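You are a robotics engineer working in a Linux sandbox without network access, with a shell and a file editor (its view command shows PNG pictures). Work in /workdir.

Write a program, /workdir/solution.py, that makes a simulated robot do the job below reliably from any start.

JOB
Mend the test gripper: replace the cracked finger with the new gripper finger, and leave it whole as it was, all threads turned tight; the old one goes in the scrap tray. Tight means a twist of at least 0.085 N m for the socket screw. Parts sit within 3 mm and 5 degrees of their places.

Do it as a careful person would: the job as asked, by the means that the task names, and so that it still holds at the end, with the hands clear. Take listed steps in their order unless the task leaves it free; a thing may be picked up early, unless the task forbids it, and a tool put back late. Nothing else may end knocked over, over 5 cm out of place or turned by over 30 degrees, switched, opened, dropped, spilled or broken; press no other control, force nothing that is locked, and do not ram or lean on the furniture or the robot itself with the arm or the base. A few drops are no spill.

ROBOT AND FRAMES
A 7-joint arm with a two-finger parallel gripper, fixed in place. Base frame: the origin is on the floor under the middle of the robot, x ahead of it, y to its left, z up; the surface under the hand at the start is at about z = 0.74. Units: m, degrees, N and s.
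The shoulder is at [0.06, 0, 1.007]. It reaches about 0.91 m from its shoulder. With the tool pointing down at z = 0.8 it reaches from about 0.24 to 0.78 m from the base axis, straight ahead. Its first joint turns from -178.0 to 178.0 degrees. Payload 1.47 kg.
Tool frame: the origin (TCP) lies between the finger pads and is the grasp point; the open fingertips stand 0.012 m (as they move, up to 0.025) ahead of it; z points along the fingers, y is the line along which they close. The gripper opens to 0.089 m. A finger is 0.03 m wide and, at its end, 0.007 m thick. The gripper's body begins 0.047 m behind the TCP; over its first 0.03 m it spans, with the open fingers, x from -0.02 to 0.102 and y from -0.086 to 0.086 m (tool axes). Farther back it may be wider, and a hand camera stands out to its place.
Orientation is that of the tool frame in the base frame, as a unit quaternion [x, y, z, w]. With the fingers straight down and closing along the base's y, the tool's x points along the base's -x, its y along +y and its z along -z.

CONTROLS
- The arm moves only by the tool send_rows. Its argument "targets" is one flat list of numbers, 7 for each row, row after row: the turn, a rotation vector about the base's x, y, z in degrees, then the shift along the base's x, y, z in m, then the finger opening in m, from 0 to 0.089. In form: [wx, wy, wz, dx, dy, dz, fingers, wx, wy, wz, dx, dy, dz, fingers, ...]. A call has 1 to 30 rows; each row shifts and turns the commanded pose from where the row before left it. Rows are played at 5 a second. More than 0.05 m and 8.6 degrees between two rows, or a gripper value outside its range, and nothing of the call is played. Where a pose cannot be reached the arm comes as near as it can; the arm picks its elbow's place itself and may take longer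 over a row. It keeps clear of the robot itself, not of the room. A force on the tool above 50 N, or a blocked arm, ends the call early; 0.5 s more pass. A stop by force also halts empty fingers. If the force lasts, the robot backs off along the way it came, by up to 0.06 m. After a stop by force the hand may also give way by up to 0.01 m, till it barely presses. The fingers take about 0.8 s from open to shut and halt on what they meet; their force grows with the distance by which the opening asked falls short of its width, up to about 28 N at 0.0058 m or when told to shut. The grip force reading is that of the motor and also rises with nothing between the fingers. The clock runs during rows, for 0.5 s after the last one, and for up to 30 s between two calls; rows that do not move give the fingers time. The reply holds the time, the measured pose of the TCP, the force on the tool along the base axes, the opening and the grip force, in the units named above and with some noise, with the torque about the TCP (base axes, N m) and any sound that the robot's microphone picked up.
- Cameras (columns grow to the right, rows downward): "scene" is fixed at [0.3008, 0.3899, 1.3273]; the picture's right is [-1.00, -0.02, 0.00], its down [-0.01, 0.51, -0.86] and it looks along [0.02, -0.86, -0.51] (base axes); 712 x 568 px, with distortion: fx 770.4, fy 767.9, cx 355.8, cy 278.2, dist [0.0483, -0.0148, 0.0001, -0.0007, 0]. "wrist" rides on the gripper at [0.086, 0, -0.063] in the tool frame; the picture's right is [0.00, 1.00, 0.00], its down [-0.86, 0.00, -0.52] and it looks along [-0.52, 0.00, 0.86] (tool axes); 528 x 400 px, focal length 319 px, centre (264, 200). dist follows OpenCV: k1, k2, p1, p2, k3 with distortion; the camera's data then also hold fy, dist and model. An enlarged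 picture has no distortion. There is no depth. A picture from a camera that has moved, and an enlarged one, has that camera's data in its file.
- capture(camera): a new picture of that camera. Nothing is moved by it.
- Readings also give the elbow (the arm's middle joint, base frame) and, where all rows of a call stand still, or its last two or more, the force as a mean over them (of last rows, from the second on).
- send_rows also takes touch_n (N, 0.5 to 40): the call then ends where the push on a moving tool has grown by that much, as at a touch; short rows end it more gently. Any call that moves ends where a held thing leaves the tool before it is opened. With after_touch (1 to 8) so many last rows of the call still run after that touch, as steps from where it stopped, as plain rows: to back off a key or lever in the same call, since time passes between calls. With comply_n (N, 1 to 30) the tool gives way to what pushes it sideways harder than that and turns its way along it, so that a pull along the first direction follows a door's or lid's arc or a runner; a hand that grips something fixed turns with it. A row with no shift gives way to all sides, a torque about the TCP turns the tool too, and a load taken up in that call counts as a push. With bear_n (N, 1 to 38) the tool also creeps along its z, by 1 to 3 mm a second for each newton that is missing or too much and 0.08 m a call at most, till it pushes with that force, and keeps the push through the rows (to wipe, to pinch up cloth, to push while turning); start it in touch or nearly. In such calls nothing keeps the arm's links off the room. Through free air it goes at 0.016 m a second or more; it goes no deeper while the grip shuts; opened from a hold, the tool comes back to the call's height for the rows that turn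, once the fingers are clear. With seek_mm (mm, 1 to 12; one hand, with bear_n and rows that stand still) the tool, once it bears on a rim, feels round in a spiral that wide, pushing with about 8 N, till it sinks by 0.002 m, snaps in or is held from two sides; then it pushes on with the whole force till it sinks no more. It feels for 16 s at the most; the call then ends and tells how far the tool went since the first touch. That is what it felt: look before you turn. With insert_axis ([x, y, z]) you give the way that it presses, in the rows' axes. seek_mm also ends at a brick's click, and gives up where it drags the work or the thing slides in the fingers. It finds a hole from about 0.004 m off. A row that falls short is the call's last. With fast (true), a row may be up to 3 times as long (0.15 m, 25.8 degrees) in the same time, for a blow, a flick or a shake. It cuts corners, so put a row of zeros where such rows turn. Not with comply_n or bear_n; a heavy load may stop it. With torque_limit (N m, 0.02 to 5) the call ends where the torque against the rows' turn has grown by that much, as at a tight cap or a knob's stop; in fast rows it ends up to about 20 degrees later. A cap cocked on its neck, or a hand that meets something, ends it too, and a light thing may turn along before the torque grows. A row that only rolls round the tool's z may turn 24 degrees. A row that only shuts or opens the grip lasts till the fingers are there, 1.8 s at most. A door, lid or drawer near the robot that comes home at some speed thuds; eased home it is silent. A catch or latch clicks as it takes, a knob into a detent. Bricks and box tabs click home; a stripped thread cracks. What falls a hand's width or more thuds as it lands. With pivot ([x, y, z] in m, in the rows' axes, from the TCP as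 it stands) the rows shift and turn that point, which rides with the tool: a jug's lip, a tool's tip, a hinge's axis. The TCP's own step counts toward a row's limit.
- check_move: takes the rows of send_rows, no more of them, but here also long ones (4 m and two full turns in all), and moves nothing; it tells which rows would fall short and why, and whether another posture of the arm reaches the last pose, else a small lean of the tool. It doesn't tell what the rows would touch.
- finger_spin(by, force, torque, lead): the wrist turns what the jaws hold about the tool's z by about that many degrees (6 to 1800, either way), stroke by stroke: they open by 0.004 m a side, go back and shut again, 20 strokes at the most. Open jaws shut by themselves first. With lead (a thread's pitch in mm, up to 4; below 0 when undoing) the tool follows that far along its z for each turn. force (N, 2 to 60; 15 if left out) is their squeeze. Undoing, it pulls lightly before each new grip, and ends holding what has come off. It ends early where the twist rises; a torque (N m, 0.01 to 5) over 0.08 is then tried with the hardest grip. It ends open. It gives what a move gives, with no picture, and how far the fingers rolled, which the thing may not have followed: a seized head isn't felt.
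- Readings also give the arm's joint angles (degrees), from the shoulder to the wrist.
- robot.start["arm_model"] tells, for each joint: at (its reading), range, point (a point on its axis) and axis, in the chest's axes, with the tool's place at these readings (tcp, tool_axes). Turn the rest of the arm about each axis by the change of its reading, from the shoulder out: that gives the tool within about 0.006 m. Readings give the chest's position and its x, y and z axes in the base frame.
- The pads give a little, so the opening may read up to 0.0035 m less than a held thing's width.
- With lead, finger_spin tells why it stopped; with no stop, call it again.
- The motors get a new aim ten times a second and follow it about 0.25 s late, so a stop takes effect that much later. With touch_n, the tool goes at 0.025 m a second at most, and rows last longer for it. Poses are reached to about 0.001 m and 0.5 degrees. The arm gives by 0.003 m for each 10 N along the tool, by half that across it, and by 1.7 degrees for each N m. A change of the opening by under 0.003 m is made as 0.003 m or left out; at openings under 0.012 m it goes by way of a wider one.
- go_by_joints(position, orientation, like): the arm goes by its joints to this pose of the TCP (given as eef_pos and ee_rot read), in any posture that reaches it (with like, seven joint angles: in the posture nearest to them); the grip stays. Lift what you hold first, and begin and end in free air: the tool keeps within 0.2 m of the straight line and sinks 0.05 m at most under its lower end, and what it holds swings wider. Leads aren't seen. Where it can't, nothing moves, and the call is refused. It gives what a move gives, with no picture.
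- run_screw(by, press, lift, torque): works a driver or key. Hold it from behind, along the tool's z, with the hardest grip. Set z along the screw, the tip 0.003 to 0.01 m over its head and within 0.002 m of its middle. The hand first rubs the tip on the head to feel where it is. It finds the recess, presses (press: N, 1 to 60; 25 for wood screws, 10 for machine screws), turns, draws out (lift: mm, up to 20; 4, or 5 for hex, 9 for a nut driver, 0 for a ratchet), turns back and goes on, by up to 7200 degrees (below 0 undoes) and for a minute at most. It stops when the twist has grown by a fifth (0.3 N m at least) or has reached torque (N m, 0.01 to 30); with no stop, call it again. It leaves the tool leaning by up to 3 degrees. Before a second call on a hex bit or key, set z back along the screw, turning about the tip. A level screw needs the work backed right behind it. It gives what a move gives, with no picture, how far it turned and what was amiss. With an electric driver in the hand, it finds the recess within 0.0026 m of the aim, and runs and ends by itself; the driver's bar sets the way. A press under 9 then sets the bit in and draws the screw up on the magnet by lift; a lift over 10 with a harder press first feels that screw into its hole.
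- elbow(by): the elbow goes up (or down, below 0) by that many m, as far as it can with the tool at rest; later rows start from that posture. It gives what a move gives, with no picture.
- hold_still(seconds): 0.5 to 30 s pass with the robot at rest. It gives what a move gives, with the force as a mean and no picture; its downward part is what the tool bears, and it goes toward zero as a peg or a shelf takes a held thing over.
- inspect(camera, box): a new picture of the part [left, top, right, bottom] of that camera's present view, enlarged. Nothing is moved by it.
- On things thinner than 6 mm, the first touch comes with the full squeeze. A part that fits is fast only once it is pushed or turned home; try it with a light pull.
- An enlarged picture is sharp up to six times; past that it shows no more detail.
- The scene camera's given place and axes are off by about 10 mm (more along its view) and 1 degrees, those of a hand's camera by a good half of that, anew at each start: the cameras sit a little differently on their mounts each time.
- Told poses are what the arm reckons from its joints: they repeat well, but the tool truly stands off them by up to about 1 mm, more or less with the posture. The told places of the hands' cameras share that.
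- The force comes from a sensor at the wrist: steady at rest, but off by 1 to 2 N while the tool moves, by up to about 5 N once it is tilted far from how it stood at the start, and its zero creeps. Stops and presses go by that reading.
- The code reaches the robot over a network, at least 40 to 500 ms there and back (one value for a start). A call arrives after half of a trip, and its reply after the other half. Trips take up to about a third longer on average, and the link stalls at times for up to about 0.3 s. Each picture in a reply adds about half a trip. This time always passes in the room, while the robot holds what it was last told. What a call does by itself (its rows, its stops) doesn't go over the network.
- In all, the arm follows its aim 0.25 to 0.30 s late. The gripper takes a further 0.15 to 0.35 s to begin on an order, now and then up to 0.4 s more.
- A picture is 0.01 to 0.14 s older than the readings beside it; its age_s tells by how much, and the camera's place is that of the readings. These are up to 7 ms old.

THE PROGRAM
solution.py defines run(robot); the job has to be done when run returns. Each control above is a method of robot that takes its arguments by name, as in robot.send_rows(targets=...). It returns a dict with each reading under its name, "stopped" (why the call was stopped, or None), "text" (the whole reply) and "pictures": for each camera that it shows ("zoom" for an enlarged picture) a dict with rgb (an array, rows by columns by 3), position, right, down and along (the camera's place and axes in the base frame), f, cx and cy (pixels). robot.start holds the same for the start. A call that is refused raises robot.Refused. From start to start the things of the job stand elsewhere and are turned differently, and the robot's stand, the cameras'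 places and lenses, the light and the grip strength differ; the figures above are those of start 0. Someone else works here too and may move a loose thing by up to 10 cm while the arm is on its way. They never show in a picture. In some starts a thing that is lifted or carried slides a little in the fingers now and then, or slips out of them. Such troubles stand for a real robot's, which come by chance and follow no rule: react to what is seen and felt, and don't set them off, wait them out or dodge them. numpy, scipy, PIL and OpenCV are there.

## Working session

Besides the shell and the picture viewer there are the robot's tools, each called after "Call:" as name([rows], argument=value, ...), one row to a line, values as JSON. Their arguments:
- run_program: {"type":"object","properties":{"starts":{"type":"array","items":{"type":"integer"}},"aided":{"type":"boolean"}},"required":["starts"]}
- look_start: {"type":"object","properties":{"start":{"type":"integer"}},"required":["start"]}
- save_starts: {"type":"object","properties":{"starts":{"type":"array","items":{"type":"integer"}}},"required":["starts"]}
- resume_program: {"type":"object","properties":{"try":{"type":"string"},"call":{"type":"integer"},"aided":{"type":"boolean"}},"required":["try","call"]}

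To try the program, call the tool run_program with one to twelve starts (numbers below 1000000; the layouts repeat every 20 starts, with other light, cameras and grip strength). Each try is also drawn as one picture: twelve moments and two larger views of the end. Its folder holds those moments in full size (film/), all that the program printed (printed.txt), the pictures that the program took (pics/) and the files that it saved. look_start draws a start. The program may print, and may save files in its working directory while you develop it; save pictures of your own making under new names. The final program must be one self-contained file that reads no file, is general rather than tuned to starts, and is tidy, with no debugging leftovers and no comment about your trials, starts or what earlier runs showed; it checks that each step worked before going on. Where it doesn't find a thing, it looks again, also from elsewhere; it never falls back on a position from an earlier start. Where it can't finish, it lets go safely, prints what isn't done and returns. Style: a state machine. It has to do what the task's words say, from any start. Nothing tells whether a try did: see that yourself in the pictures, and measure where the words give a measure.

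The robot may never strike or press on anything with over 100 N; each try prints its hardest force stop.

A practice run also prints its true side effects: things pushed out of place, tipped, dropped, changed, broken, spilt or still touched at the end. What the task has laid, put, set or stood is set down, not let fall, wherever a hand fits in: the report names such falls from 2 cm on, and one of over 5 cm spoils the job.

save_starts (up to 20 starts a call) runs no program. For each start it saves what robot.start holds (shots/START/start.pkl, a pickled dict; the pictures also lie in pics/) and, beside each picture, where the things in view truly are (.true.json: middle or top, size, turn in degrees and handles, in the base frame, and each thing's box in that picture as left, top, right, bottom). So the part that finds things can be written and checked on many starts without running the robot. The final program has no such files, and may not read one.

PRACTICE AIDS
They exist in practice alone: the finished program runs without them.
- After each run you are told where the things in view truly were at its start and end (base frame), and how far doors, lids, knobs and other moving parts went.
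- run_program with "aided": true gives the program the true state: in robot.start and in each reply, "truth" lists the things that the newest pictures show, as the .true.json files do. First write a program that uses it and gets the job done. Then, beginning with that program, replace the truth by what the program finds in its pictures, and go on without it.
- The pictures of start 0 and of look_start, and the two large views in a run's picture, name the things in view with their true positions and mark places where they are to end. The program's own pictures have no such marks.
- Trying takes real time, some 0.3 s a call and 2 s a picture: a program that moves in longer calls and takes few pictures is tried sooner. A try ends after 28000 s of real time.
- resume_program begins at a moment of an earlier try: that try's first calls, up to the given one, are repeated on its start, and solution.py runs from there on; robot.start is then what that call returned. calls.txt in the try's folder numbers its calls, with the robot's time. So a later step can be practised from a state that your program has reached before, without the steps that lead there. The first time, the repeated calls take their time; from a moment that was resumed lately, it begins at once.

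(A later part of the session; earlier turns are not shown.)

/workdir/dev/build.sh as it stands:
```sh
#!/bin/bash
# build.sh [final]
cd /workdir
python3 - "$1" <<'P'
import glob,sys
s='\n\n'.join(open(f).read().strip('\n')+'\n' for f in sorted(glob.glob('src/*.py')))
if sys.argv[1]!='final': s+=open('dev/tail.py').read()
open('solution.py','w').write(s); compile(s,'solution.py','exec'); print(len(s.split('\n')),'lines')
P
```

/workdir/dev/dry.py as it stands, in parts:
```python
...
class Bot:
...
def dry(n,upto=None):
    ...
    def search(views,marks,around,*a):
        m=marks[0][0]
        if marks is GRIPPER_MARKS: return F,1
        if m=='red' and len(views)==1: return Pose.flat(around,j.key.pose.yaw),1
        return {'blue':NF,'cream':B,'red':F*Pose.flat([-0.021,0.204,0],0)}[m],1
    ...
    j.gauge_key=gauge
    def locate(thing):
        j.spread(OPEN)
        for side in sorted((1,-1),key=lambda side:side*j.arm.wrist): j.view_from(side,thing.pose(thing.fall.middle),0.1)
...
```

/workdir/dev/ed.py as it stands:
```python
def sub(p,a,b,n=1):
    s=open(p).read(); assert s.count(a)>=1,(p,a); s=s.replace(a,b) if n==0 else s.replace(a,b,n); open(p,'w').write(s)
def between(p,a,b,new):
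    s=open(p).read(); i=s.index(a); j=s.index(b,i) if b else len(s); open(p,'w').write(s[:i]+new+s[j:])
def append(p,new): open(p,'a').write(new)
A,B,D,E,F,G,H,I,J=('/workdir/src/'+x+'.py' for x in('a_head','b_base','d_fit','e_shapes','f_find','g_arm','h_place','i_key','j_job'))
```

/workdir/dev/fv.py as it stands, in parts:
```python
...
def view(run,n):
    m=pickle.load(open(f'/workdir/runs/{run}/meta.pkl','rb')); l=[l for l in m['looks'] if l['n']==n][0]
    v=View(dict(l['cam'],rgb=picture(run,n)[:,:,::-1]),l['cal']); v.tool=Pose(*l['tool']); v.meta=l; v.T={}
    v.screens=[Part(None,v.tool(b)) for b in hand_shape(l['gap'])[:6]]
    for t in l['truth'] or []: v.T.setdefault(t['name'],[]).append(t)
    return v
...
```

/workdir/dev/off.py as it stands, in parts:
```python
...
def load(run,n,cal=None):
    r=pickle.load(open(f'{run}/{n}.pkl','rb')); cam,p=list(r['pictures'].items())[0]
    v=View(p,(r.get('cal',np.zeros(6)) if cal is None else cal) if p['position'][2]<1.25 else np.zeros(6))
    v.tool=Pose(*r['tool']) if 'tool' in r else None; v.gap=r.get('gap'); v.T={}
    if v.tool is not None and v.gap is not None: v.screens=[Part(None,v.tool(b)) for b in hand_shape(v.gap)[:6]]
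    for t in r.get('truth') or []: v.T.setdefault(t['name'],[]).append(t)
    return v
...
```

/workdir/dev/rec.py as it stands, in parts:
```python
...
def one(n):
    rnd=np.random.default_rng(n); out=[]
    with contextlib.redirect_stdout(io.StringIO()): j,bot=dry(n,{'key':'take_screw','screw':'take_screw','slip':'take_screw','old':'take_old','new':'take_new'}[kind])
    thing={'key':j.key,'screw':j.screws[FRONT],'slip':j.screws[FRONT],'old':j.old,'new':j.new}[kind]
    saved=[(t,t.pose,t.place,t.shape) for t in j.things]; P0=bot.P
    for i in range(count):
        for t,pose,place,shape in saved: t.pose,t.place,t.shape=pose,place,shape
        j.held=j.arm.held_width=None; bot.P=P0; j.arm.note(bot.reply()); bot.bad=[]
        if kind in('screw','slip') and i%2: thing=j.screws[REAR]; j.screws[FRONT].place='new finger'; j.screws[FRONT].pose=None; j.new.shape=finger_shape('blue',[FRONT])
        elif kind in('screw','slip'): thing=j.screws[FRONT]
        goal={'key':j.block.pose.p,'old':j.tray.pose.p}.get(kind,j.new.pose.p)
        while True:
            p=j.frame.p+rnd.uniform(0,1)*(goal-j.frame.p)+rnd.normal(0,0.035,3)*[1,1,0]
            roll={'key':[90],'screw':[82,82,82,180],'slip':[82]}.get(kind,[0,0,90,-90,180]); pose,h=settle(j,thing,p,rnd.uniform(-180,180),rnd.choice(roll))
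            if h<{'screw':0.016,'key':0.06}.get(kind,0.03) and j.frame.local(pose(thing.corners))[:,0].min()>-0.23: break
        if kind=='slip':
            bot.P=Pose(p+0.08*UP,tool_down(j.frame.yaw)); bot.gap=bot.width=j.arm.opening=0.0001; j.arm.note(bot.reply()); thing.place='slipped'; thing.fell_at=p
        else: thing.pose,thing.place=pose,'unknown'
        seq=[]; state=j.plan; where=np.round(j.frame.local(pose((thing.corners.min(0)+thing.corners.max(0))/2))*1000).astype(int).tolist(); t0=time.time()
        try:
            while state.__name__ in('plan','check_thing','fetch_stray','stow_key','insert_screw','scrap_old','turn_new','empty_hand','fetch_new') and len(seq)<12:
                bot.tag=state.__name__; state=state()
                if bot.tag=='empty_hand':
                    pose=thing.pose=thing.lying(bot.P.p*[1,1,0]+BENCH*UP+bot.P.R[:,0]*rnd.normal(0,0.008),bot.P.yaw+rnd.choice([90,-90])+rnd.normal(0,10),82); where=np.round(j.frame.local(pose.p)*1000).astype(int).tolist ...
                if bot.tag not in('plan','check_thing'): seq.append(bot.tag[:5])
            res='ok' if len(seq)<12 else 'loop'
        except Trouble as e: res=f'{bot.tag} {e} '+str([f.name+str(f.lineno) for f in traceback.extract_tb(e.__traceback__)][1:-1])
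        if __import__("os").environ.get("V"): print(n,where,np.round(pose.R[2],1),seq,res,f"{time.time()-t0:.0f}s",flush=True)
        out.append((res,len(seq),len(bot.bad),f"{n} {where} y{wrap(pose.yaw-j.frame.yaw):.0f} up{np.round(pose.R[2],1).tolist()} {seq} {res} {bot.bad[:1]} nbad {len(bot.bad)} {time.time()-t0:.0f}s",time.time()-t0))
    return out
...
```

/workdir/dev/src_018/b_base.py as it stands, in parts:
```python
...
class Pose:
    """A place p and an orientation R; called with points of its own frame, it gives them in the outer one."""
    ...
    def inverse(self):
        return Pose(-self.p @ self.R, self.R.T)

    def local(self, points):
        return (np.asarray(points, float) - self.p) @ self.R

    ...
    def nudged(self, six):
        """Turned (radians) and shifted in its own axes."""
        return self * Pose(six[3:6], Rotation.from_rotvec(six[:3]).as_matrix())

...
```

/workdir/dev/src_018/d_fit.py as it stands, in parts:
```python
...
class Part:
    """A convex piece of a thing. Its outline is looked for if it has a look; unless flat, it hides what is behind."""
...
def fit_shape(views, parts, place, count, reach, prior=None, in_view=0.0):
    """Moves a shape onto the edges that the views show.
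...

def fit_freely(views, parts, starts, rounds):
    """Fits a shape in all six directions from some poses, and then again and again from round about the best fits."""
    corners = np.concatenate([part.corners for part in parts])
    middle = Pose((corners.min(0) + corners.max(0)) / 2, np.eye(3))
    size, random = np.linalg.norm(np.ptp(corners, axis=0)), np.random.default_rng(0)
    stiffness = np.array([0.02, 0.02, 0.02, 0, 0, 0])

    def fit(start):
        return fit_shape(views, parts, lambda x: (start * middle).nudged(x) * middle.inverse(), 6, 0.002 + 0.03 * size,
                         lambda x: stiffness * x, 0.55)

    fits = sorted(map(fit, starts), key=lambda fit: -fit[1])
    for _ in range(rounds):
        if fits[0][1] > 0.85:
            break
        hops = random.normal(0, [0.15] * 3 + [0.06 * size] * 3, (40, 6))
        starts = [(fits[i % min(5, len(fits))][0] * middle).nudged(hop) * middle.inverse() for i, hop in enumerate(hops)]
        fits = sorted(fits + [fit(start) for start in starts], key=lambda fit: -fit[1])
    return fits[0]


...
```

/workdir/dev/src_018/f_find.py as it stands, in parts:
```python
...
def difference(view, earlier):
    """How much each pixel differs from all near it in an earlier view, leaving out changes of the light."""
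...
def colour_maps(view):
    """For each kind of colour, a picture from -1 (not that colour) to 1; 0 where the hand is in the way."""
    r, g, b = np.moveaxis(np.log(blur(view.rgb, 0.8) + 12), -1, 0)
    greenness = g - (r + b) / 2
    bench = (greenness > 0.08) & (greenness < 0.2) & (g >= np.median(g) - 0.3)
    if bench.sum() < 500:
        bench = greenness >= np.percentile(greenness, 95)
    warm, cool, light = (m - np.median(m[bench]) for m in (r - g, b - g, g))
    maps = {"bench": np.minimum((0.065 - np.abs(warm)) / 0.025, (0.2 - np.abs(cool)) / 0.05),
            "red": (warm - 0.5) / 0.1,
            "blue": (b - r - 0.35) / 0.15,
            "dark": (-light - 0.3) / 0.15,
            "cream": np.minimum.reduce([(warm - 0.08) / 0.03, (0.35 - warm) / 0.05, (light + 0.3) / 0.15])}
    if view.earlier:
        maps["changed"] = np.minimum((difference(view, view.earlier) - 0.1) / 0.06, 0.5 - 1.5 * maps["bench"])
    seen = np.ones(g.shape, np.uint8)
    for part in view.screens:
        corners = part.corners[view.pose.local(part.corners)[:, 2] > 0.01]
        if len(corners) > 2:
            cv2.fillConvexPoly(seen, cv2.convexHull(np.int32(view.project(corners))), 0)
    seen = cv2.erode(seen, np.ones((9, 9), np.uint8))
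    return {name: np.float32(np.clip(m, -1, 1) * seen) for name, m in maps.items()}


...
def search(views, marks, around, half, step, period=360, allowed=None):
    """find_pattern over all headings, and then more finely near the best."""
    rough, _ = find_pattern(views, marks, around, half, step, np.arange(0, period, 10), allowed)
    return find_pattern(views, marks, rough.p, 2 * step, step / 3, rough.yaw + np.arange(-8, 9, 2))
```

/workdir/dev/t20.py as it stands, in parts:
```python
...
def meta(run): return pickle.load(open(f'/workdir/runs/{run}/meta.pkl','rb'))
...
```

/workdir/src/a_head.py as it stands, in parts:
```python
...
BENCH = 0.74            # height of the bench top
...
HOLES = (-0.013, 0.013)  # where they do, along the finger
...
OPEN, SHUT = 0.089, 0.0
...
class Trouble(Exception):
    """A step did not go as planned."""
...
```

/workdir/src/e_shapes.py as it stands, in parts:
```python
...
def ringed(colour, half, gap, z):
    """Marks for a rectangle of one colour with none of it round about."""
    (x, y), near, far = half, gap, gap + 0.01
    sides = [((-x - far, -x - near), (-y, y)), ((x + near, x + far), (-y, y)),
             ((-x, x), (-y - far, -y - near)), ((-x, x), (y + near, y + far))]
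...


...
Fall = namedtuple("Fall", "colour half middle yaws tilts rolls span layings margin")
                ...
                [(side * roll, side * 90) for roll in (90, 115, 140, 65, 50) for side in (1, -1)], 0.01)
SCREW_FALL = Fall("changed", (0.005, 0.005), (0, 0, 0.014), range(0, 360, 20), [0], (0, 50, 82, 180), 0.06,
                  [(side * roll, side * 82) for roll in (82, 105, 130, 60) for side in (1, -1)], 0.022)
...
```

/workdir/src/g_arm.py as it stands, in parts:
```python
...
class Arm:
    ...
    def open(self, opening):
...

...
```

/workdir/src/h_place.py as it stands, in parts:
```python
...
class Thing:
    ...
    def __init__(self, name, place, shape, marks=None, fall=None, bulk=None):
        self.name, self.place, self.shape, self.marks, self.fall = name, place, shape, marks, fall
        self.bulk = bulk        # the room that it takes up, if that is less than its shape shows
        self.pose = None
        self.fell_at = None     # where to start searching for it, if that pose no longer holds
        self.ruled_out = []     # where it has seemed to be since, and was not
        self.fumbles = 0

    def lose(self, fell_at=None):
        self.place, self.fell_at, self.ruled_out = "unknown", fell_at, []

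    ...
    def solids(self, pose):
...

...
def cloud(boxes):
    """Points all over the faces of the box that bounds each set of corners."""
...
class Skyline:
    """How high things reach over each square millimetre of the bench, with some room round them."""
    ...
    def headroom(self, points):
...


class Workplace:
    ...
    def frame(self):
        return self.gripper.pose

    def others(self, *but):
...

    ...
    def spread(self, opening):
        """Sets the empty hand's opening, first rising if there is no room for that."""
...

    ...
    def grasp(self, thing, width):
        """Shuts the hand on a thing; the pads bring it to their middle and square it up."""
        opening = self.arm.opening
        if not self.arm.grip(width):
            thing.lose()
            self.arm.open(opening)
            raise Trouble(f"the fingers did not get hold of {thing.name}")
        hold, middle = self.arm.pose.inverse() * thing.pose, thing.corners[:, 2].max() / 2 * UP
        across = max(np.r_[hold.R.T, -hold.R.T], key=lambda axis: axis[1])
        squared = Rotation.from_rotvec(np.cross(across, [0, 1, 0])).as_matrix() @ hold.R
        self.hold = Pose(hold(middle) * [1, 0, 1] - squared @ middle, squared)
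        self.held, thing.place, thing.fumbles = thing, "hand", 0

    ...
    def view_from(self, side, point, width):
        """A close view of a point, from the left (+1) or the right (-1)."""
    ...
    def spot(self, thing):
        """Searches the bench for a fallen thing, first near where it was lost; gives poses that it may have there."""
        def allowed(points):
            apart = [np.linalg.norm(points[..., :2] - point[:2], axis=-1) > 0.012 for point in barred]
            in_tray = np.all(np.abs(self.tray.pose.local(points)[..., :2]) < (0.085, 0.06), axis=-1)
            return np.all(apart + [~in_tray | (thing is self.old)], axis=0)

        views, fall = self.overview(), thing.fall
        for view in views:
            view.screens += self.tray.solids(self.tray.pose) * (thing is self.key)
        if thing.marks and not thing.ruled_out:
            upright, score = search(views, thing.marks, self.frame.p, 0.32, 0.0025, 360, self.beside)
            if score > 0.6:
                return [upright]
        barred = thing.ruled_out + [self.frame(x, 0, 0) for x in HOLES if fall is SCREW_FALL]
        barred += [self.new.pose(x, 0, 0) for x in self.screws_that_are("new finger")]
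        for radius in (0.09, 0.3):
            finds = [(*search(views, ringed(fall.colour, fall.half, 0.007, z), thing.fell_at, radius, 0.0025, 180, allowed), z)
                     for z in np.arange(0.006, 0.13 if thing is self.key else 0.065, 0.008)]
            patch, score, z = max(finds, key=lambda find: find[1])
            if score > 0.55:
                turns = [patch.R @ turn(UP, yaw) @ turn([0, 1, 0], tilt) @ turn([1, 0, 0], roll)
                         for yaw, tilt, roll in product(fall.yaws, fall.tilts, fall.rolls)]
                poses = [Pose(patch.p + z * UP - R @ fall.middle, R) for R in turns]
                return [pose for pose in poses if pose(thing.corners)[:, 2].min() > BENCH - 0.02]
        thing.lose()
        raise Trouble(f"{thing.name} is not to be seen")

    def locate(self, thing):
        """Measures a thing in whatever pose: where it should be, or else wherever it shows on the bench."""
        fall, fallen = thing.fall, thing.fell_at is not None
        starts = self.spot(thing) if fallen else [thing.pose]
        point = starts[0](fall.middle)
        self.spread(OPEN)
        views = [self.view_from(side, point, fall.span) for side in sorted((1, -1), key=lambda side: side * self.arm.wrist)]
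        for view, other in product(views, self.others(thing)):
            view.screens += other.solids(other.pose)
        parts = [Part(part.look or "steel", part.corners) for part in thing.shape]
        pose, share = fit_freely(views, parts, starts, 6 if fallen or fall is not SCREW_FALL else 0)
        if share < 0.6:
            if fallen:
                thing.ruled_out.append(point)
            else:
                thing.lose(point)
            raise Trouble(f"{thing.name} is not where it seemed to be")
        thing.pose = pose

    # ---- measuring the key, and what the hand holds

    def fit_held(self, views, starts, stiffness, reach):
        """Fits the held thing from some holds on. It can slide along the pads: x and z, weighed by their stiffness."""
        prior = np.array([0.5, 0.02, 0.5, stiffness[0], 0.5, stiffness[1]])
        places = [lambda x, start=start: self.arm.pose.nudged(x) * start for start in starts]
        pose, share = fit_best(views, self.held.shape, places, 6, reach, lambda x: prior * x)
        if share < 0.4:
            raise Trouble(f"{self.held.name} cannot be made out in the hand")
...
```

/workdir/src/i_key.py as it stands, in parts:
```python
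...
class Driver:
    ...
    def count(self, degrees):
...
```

View /workdir/dev/m.png

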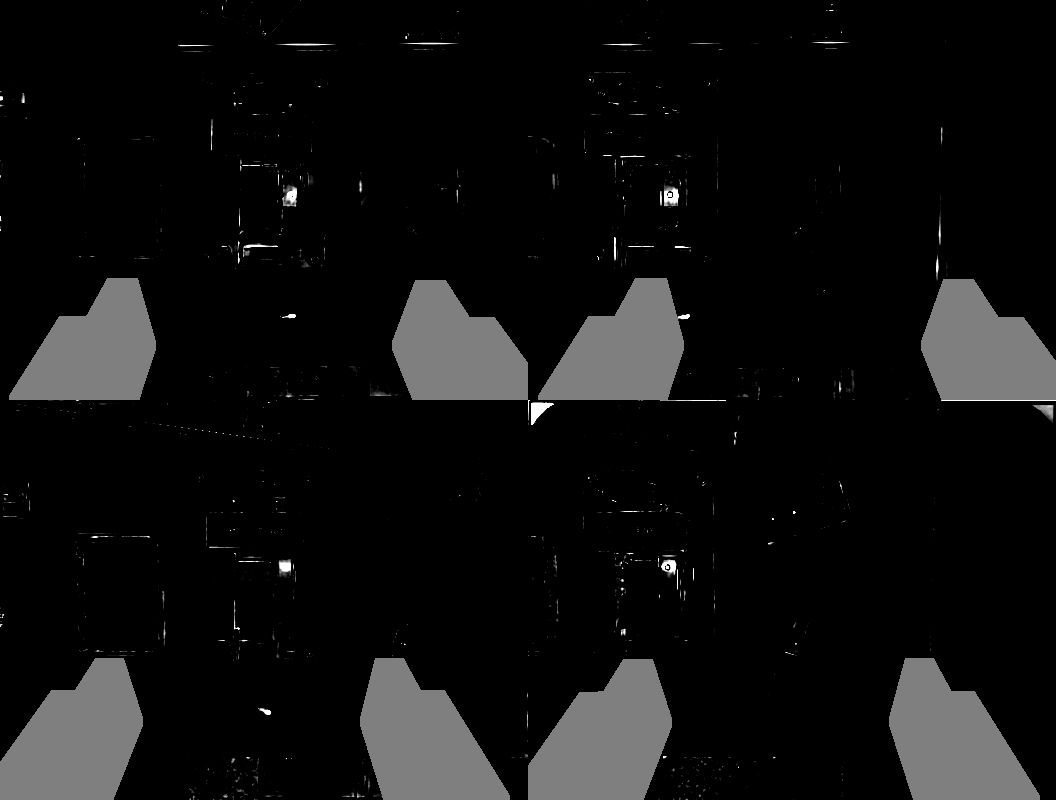

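```bash
cd /workdir; cat > /tmp/t.py <<'P'
exec(open('/workdir/dev/fv.py').read().split("if __name__")[0])
np.set_printoptions(linewidth=200,precision=1,suppress=True)
v=view('019_start45',283); v.earlier=view('019_start45',257); M=colour_maps(v)
d=difference(v,v.earlier); s=np.s_[310:323,278:300]
print(d[s]); print(M['bench'][s]); print(M['changed'][s])
P
python3 /tmp/t.py; grep -h "locate the.*screw" runs/01[789]*/notes.txt | awk '{print $NF}' | sort | uniq -c | tr '\n' ' '; grep -h -A1 "spot the.*screw" runs/01[678]*/notes.txt | cut -c1-170
```

```text
[[0.  0.  0.  0.  0.1 0.1 0.1 0.2 0.2 0.2 0.2 0.2 0.2 0.2 0.2 0.2 0.2 0.2 0.2 0.2 0.1 0.1]
 [0.  0.  0.  0.1 0.1 0.1 0.2 0.2 0.2 0.2 0.2 0.2 0.3 0.4 0.5 0.5 0.4 0.3 0.2 0.2 0.1 0.1]
 [0.  0.  0.1 0.1 0.1 0.1 0.2 0.2 0.2 0.2 0.2 0.3 0.7 1.  1.1 1.1 0.8 0.4 0.2 0.2 0.1 0.1]
 [0.  0.  0.1 0.1 0.1 0.2 0.2 0.3 0.3 0.4 0.4 0.6 1.  1.5 1.6 1.5 1.1 0.6 0.2 0.2 0.2 0.1]
 [0.  0.1 0.2 0.3 0.4 0.5 0.6 0.7 0.8 0.9 0.9 1.  1.1 1.4 1.5 1.4 1.1 0.7 0.3 0.2 0.2 0.1]
 [0.1 0.3 0.7 0.9 1.1 1.2 1.3 1.4 1.5 1.6 1.5 1.2 0.8 0.9 1.  0.9 0.8 0.6 0.3 0.2 0.2 0.2]
 [0.1 0.6 1.3 1.6 1.7 1.7 1.7 1.7 1.7 1.7 1.6 1.1 0.7 0.6 0.7 0.7 0.6 0.6 0.3 0.2 0.2 0.2]
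 [0.1 0.6 1.3 1.5 1.5 1.4 1.4 1.3 1.3 1.2 1.1 0.9 0.8 0.9 1.  0.9 0.9 0.7 0.3 0.2 0.1 0.1]
 [0.1 0.3 0.7 0.9 0.8 0.8 0.8 0.7 0.6 0.5 0.5 0.5 0.6 0.9 1.1 1.  0.8 0.6 0.3 0.1 0.1 0.1]
 [0.  0.1 0.2 0.3 0.3 0.2 0.2 0.2 0.2 0.2 0.2 0.2 0.3 0.5 0.6 0.5 0.4 0.3 0.2 0.1 0.1 0.1]
 [0.  0.  0.1 0.1 0.1 0.1 0.1 0.1 0.1 0.1 0.1 0.1 0.1 0.2 0.2 0.1 0.1 0.1 0.1 0.1 0.1 0.1]
 [0.  0.  0.  0.  0.  0.  0.  0.1 0.1 0.1 0.1 0.1 0.1 0.1 0.  0.  0.  0.  0.1 0.1 0.1 0. ]
 [0.  0.  0.  0.  0.  0.  0.  0.1 0.1 0.1 0.1 0.1 0.1 0.1 0.  0.  0.  0.  0.  0.  0.  0. ]]
[[ 1.   1.   1.   1.   1.   1.   1.   1.   1.   1.   1.   1.   1.   1.   1.   1.   1.   1.   1.   1.   1.   1. ]
 [ 1.   1.   1.   1.   1.   1.   1.   1.   1.   1.   1.   1.   1.   1.   1.   1.   1.   1.   1.   1.   1.   1. ]
 [ 1.   1.   1.   1.   1.   1.   1.   1.   1.   1.   1.   1.   1.   1.   1.   1.   1.   1.   1.   1.   1.   1. ]
 [ 1.   1.   1.   1.   1.   1.   1.   1.   1.   1.   1.   1.   1.   1.   1.   1.   1.   1.   1.   1.   1.   1. ]
 [ 1.   1.   1.   1.   1.   1.   1.   1.   1.   1.   1.  -0.2 -1.  -1.  -1.  -1.  -0.9  0.6  1.   1.   1.   1. ]
 [ 1.   1.   1.   1.   1.   1.   1.   1.   1.   0.8 -0.5 -1.  -1.  -1.  -1.  -1.  -1.  -0.3  0.9  1.   1.   1. ]
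 [ 1.   1.   0.4  1.   1.   0.6  0.6  0.1 -0.4 -0.6 -1.  -1.  -1.  -1.  -1.  -1.  -1.  -0.3  1.   1.   1.   1. ]
 [ 1.   1.   1.   1.  -0.1 -0.3  0.2  0.4  0.6  0.5  0.2 -0.5 -1.  -1.  -1.  -1.  -1.   1.   1.   1.   1.   1. ]
 [ 1.   1.   1.   1.   1.   1.   1.   1.   1.   1.   1.   0.7  0.7  1.   1.   0.8  1.   1.   1.   1.   1.   1. ]
 [ 1.   1.   1.   1.   1.   1.   1.   1.   1.   1.   1.   1.   1.   1.   1.   1.   1.   1.   1.   1.   1.   1. ]
 [ 1.   1.   1.   1.   1.   1.   1.   1.   1.   1.   1.   1.   1.   1.   1.   1.   1.   1.   1.   1.   1.   1. ]
 [ 1.   1.   1.   1.   1.   1.   1.   1.   1.   1.   1.   1.   1.   1.   1.   1.   1.   1.   1.   1.   1.   1. ]
 [ 1.   1.   1.   1.   1.   1.   1.   1.   1.   1.   1.   1.   1.   1.   1.   1.   1.   1.   1.   1.   1.   1. ]]
[[-1.  -1.  -1.  -1.  -1.  -1.  -1.  -1.  -1.  -1.  -1.  -1.  -1.  -1.  -1.  -1.  -1.  -1.  -1.  -1.  -1.  -1. ]
 [-1.  -1.  -1.  -1.  -1.  -1.  -1.  -1.  -1.  -1.  -1.  -1.  -1.  -1.  -1.  -1.  -1.  -1.  -1.  -1.  -1.  -1. ]
 [-1.  -1.  -1.  -1.  -1.  -1.  -1.  -1.  -1.  -1.  -1.  -1.  -1.  -1.  -1.  -1.  -1.  -1.  -1.  -1.  -1.  -1. ]
 [-1.  -1.  -1.  -1.  -1.  -1.  -1.  -1.  -1.  -1.  -1.  -1.  -1.  -1.  -1.  -1.  -1.  -1.  -1.  -1.  -1.  -1. ]
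 [-1.  -1.  -1.  -1.  -1.  -1.  -1.  -1.  -1.  -1.  -1.   0.8  1.   1.   1.   1.   1.  -0.4 -1.  -1.  -1.  -1. ]
 [-1.  -1.  -1.  -1.  -1.  -1.  -1.  -1.  -1.  -0.8  1.   1.   1.   1.   1.   1.   1.   0.9 -0.9 -1.  -1.  -1. ]
 [-1.  -1.  -0.2 -1.  -0.9 -0.4 -0.4  0.4  1.   1.   1.   1.   1.   1.   1.   1.   1.   0.9 -1.  -1.  -1.  -1. ]
 [-1.  -1.  -1.  -1.   0.6  0.9  0.3 -0.1 -0.4 -0.3  0.2  1.   1.   1.   1.   1.   1.  -1.  -1.  -1.  -1.  -1. ]
 [-1.  -1.  -1.  -1.  -1.  -1.  -1.  -1.  -1.  -1.  -0.9 -0.6 -0.6 -1.  -1.  -0.7 -1.  -1.  -1.  -1.  -1.  -1. ]
 [-1.  -1.  -1.  -1.  -1.  -1.  -1.  -1.  -1.  -1.  -1.  -1.  -1.  -1.  -1.  -1.  -1.  -1.  -1.  -1.  -1.  -1. ]
 [-1.  -1.  -1.  -1.  -1.  -1.  -1.  -1.  -1.  -1.  -1.  -1.  -1.  -1.  -1.  -1.  -1.  -1.  -1.  -1.  -1.  -1. ]
 [-1.  -1.  -1.  -1.  -1.  -1.  -1.  -1.  -1.  -1.  -1.  -1.  -1.  -1.  -1.  -1.  -1.  -1.  -1.  -1.  -1.  -1. ]
 [-1.  -1.  -1.  -1.  -1.  -1.  -1.  -1.  -1.  -1.  -1.  -1.  -1.  -1.  -1.  -1.  -1.  -1.  -1.  -1.  -1.  -1. ]]
      1 q0.61       1 q0.66       1 q0.67       1 q0.68       2 q0.69       1 q0.72       1 q0.75       2 q0.76       1 q0.78       1 q0.81       1 q0.83       2 q0.85      10 q0.86       9 q0.87       6 q0.88      10 q0.89      17 q0.90      10 q0.91       8 q0.92       8 q0.93      18 q0.94      15 q0.95       3 q0.96       4 q0.97       1 q0.98       1 q0.99 [266 t521]    spot the rear screw [-167.3, 96.8, 6.0] y29 n72
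[271 t535]    locate the rear screw mid [-166.8, 98.8, 4.0] true [-166.4, 99.3, 4.0] tilt 80 up [0.09, 0.99, 0.13] y-8.8 q0.86
```

```bash
cd /workdir; cat > /tmp/e2.py <<'P'
exec(open('/workdir/dev/ed.py').read())
sub(F,'''        maps["changed"] = np.minimum((difference(view, view.earlier) - 0.1) / 0.06, 0.5 - 1.5 * maps["bench"])
''','''        bare = np.minimum(maps["bench"], (light + 0.6) / 0.1)
        maps["changed"] = np.minimum((difference(view, view.earlier) - 0.1) / 0.06, 0.5 - 1.5 * bare)
''')
sub(F,'rough.yaw + np.arange(-8, 9, 2))','rough.yaw + np.arange(-8, 9, 2), allowed)')
sub(D,'''def fit_freely(views, parts, starts, rounds):
    """Fits a shape in all six directions from some poses, and then again and again from round about the best fits."""
''','''def fit_freely(views, parts, starts, rounds, possible):
    """Fits a shape in all six directions from some poses, and then again and again from round about the best fits.

    Only fits with a `possible` pose count.
    """
''')
sub(D,'''        return fit_shape(views, parts, lambda x: (start * middle).nudged(x) * middle.inverse(), 6, 0.002 + 0.03 * size,
                         lambda x: stiffness * x, 0.55)
''','''        pose, share = fit_shape(views, parts, lambda x: (start * middle).nudged(x) * middle.inverse(), 6,
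                                0.002 + 0.03 * size, lambda x: stiffness * x, 0.55)
        return (pose, share) if possible(pose) else (start, 0.0)
''')
sub(H,'''        self.ruled_out = []     # where it has seemed to be since, and was not
''','''        self.tried = []         # where it has been searched for since it was last held
''')
sub(H,'''        self.place, self.fell_at, self.ruled_out = "unknown", fell_at, []''','''        self.place, self.fell_at = "unknown", fell_at''')
sub(H,'self.held, thing.place, thing.fumbles = thing, "hand", 0','self.held, thing.place, thing.fumbles, thing.tried = thing, "hand", 0, []')
sub(H,'not thing.ruled_out','not thing.tried')
sub(H,'barred = thing.ruled_out +','barred = thing.tried +')
sub(H,'''        thing.lose()
        raise Trouble(f"{thing.name} is not to be seen")''','''        thing.fell_at, thing.tried = None, []
        raise Trouble(f"{thing.name} is not to be seen")''')
between(H,'    def locate(','    # ---- measuring the key','''    def locate(self, thing):
        """Measures a thing in whatever pose: where it should be, or else wherever it shows on the bench."""
        def borne(pose):
            return skyline.headroom(pose(body)) < 0.006 and pose(thing.corners)[:, 2].min() > BENCH - 0.006

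        skyline, body = Skyline(self.others(thing)), cloud([part.corners for part in thing.shape])
        fall, fallen = thing.fall, thing.fell_at is not None
        starts = self.spot(thing) if fallen else [thing.pose]
        point = starts[0](fall.middle)
        thing.tried += [point] * fallen
        self.spread(OPEN)
        views = [self.view_from(side, point, fall.span) for side in sorted((1, -1), key=lambda side: side * self.arm.wrist)]
        for view, other in product(views, self.others(thing)):
            view.screens += other.solids(other.pose)
        parts = [Part(part.look or "steel", part.corners) for part in thing.shape]
        pose, share = fit_freely(views, parts, starts, 6 if fallen or fall is not SCREW_FALL else 0, borne)
        if share < 0.6:
            thing.lose(thing.fell_at if fallen else point)
            raise Trouble(f"{thing.name} is not where it seemed to be")
        thing.pose = pose

''')
P
python3 /tmp/e2.py; dev/build.sh; cat > dev/sp.py <<'P'
exec(open('/workdir/dev/fv.py').read().split("if __name__")[0])
for run,now in (('019_start45',(283,285)),('019_start47',(238,240)),('018_start2',None)):
    m=pickle.load(open(f'/workdir/runs/{run}/meta.pkl','rb')); F=Pose(*m['looks'][-1]['frame'])
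    if now is None: now=[l['n'] for l in m['looks'] if l['tag']=='check_thing' and l['n']<=266][-2:]
    then=[l['n'] for l in m['looks'] if l['tag']=='take_screw' and l['n']<now[0]][-4:-2]; vs=[]
    for a,b in zip(now,then):
        v=view(run,a); v.earlier=view(run,b); vs.append(v)
    for sel in (vs,vs[:1],vs[1:]):
      for around,r in ((F(-0.17,0.02,0),0.09),(F.p,0.3)):
        finds=[(*search(sel,ringed('changed',SCREW_FALL.half,0.007,z),around,r,0.0025,180,lambda p:np.all([np.linalg.norm(p[...,:2]-F(x,0,0)[:2],axis=-1)>0.012 for x in HOLES],axis=0)),z) for z in np.arange(0.006,0.065,0.008)]
        print(run,len(sel),r,[(np.round(F.local(p.p)[:2]*1000).tolist(),round(s,2),round(z,3)) for p,s,z in sorted(finds,key=lambda f:-f[1])[:2]])
P
python3 dev/sp.py; grep -n -B14 -A12 "did not go" runs/019_start55/notes.txt | cut -c1-170
```

```text
2103 lines
019_start45 2 0.09 [([-169.0, -6.0], 0.7, np.float64(0.006)), ([-165.0, -6.0], 0.65, np.float64(0.014))]
019_start45 2 0.3 [([-169.0, -5.0], 0.7, np.float64(0.006)), ([-166.0, -5.0], 0.64, np.float64(0.014))]
019_start45 1 0.09 [([-169.0, -5.0], 0.69, np.float64(0.006)), ([-165.0, -4.0], 0.69, np.float64(0.014))]
019_start45 1 0.3 [([-169.0, -5.0], 0.69, np.float64(0.006)), ([-166.0, -4.0], 0.67, np.float64(0.014))]
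019_start45 1 0.09 [([-169.0, -6.0], 0.6, np.float64(0.006)), ([-166.0, -8.0], 0.58, np.float64(0.014))]
019_start45 1 0.3 [([-19.0, 11.0], 0.78, np.float64(0.006)), ([-19.0, 11.0], 0.78, np.float64(0.014))]
019_start47 2 0.09 [([-172.0, 21.0], 0.62, np.float64(0.006)), ([-169.0, 21.0], 0.6, np.float64(0.014))]
019_start47 2 0.3 [([-172.0, 20.0], 0.62, np.float64(0.006)), ([-169.0, 21.0], 0.6, np.float64(0.014))]
019_start47 1 0.09 [([-172.0, 21.0], 0.61, np.float64(0.006)), ([-169.0, 21.0], 0.6, np.float64(0.014))]
019_start47 1 0.3 [([-172.0, 20.0], 0.61, np.float64(0.006)), ([-169.0, 21.0], 0.6, np.float64(0.014))]
019_start47 1 0.09 [([-100.0, 22.0], 0.25, np.float64(0.046)), ([-98.0, 19.0], 0.25, np.float64(0.054))]
019_start47 1 0.3 [([206.0, 170.0], 0.77, np.float64(0.006)), ([201.0, 164.0], 0.77, np.float64(0.014))]
018_start2 2 0.09 [([-166.0, 95.0], 0.68, np.float64(0.006)), ([-163.0, 95.0], 0.67, np.float64(0.014))]
018_start2 2 0.3 [([-167.0, 95.0], 0.68, np.float64(0.006)), ([-164.0, 95.0], 0.67, np.float64(0.014))]
018_start2 1 0.09 [([-166.0, 95.0], 0.68, np.float64(0.006)), ([-163.0, 95.0], 0.67, np.float64(0.014))]
018_start2 1 0.3 [([-167.0, 95.0], 0.68, np.float64(0.006)), ([-164.0, 95.0], 0.67, np.float64(0.014))]
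018_start2 1 0.09 [([-98.0, 7.0], 0.26, np.float64(0.062)), ([-102.0, 14.0], 0.26, np.float64(0.046))]
018_start2 1 0.3 [([12.0, -12.0], 0.7, np.float64(0.062)), ([15.0, 12.0], 0.68, np.float64(0.006))]
15-[37 t64]    take the new finger hold [36.4, -0.0, 46.5] [15.1, 0.0] pitch 15 true centre [4.2, -2.7, 27.3]
16-[42 t73]    lay [-160.7, -201.0, 0.0] y-120
17-[42 t73] CHECK_THING
18-[47 t82]    locate the new finger mid [-139.0, -170.0, 9.0] true [-138.8, -170.2, 10.0] tilt 0 up [0.01, -0.0, 1.0] y-119.1 q0.94
19-[47 t82]    new_place bench
20-[47 t82] TAKE_KEY
21-[49 t84]    confirm the key's block [-45.8, -172.0, 0.0] y-93.5 q0.94
22-[50 t84]    see_standing_key lean [-1.6, -1.4] s0.98 q0.99 true tilt 2
23-[55 t92]    take the hex key hold [-0.3, -0.0, 93.3] [-0.0, 0.0] pitch 2 true centre [0.6, -0.4, 42.2]
24-[56 t93] UNDO
25-[59 t96]    fit_held [-0.1, -0.0, 93.3] was [-0.3, -0.0, 93.3] lean [-0.1, -0.1] q0.95 true centre [0.4, -0.4, 42.5]
26-[61 t101]    gauge_key [-0.1, -0.0, 93.3]
27-[63 t102]    aim [-13.0, 0.3, 44.0] q0.95
28-[66 t106]    swing -75 stiff True tip [0.2, -0.2, 5.6] F[0.8, 0.2, 1.0]
29:[67 t107] !! Trouble the key did not go into the front screw q0.95 s0.98
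30-[67 t107] UNDO
31-[70 t109]    fit_held [-0.9, -0.4, 102.3] was [-0.1, -0.0, 93.3] lean [0.2, -0.1] q0.96 true centre [0.2, -0.5, 50.8]
32-[72 t114]    gauge_key [-1.0, -0.4, 102.5]
33-[74 t115]    aim [-13.1, -0.0, 44.0] q1.00
34-[77 t121]    swing -75 stiff True tip [0.3, 0.2, -3.4] F[-0.2, -0.3, 0.5]
35-[80 t123]    see_standing_key lean [-0.7, 0.4] s0.98 q0.99 true tilt 0
36-[83 t129]    stroke stiff False turned 212 tip [0.5, 0.4, -0.2] F[-0.2, -0.7, 2.4] T0.0
37-[87 t136]    see_standing_key lean [0.1, 0.1] s0.98 q0.95 true tilt 0
38-[91 t144]    stroke stiff False turned 589 tip [0.0, -0.4, -0.3] F[-0.4, -1.0, 3.4] T0.0
39-[95 t151]    see_standing_key lean [-0.1, 0.7] s0.98 q0.93 true tilt 0
40-[99 t159]    stroke stiff False turned 956 tip [-0.1, 0.3, -0.4] F[-0.4, -0.4, 2.3] T0.0
41-[103 t165]    see_standing_key lean [0.1, 0.5] s0.98 q0.92 true tilt 0
```

```bash
cd /workdir; sed -i 's/for sel in (vs,vs\[:1\],vs\[1:\]):/for sel,half in product((vs,),((0.0035,0.0035),(0.006,0.0028),(0.0025,0.0025))):/; s/SCREW_FALL.half/half/; s/print(run,len(sel),r,/print(run,half,r,/' dev/sp.py; sed -i 's/for around,r in ((F(-0.17,0.02,0),0.09),(F.p,0.3)):/for around,r in ((F(-0.17,0.02,0),0.09),(F(0.02,0.0,0),0.15)):/; s/round(z,3)/round(float(z),3)/' dev/sp.py; python3 dev/sp.py
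```

```text
019_start45 (0.0035, 0.0035) 0.09 [([-169.0, -6.0], 0.95, 0.006), ([-165.0, -6.0], 0.9, 0.014)]
019_start45 (0.0035, 0.0035) 0.15 [([-169.0, -6.0], 0.95, 0.006), ([-166.0, -6.0], 0.9, 0.014)]
019_start45 (0.006, 0.0028) 0.09 [([-169.0, -5.0], 0.81, 0.006), ([-165.0, -5.0], 0.75, 0.014)]
019_start45 (0.006, 0.0028) 0.15 [([-169.0, -4.0], 0.8, 0.006), ([-166.0, -5.0], 0.75, 0.014)]
019_start45 (0.0025, 0.0025) 0.09 [([-169.0, -6.0], 0.99, 0.006), ([-166.0, -7.0], 0.98, 0.014)]
019_start45 (0.0025, 0.0025) 0.15 [([-169.0, -7.0], 0.98, 0.006), ([-156.0, -3.0], 0.97, 0.038)]
019_start47 (0.0035, 0.0035) 0.09 [([-172.0, 20.0], 0.87, 0.006), ([-169.0, 19.0], 0.85, 0.014)]
019_start47 (0.0035, 0.0035) 0.15 [([-173.0, 20.0], 0.88, 0.006), ([-169.0, 20.0], 0.86, 0.014)]
019_start47 (0.006, 0.0028) 0.09 [([-172.0, 22.0], 0.79, 0.006), ([-169.0, 22.0], 0.78, 0.014)]
019_start47 (0.006, 0.0028) 0.15 [([-172.0, 22.0], 0.79, 0.006), ([-169.0, 23.0], 0.78, 0.014)]
019_start47 (0.0025, 0.0025) 0.09 [([-172.0, 20.0], 0.96, 0.006), ([-169.0, 21.0], 0.95, 0.014)]
019_start47 (0.0025, 0.0025) 0.15 [([-173.0, 20.0], 0.97, 0.006), ([-169.0, 20.0], 0.95, 0.014)]
018_start2 (0.0035, 0.0035) 0.09 [([-167.0, 94.0], 0.91, 0.006), ([-164.0, 93.0], 0.9, 0.014)]
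018_start2 (0.0035, 0.0035) 0.15 [([33.0, 74.0], 0.35, 0.006), ([199.0, 25.0], 0.2, 0.046)]
018_start2 (0.006, 0.0028) 0.09 [([-167.0, 97.0], 0.82, 0.006), ([-164.0, 95.0], 0.8, 0.014)]
018_start2 (0.006, 0.0028) 0.15 [([204.0, -21.0], 0.19, 0.038), ([191.0, 43.0], 0.19, 0.062)]
018_start2 (0.0025, 0.0025) 0.09 [([-164.0, 93.0], 0.97, 0.014), ([-160.0, 92.0], 0.96, 0.022)]
018_start2 (0.0025, 0.0025) 0.15 [([33.0, 74.0], 0.45, 0.006), ([12.0, -14.0], 0.36, 0.062)]
```

```bash
cd /workdir; python3 - <<'P'
exec(open('/workdir/dev/ed.py').read())
sub(E,'Fall("changed", (0.005, 0.005), (0, 0, 0.014)','Fall("changed", (0.0035, 0.0035), (0, 0, 0.017)')
sub('/workdir/dev/rec.py',"rnd.normal(0,0.035,3)*[1,1,0]","rnd.normal(0,0.035,3)*[1,1,0]\n            if __import__('os').environ.get('NEAR'): p=j.frame(*rnd.normal([-0.01,0.02],0.06),0)")
P
dev/build.sh; export OMP_NUM_THREADS=1; (NEAR=1 N=20 timeout 560 python3 dev/rec.py key 12 0 3 4 7 9 19 > /tmp/rec.txt 2>&1 &); sleep 1
```

```text
2103 lines
```

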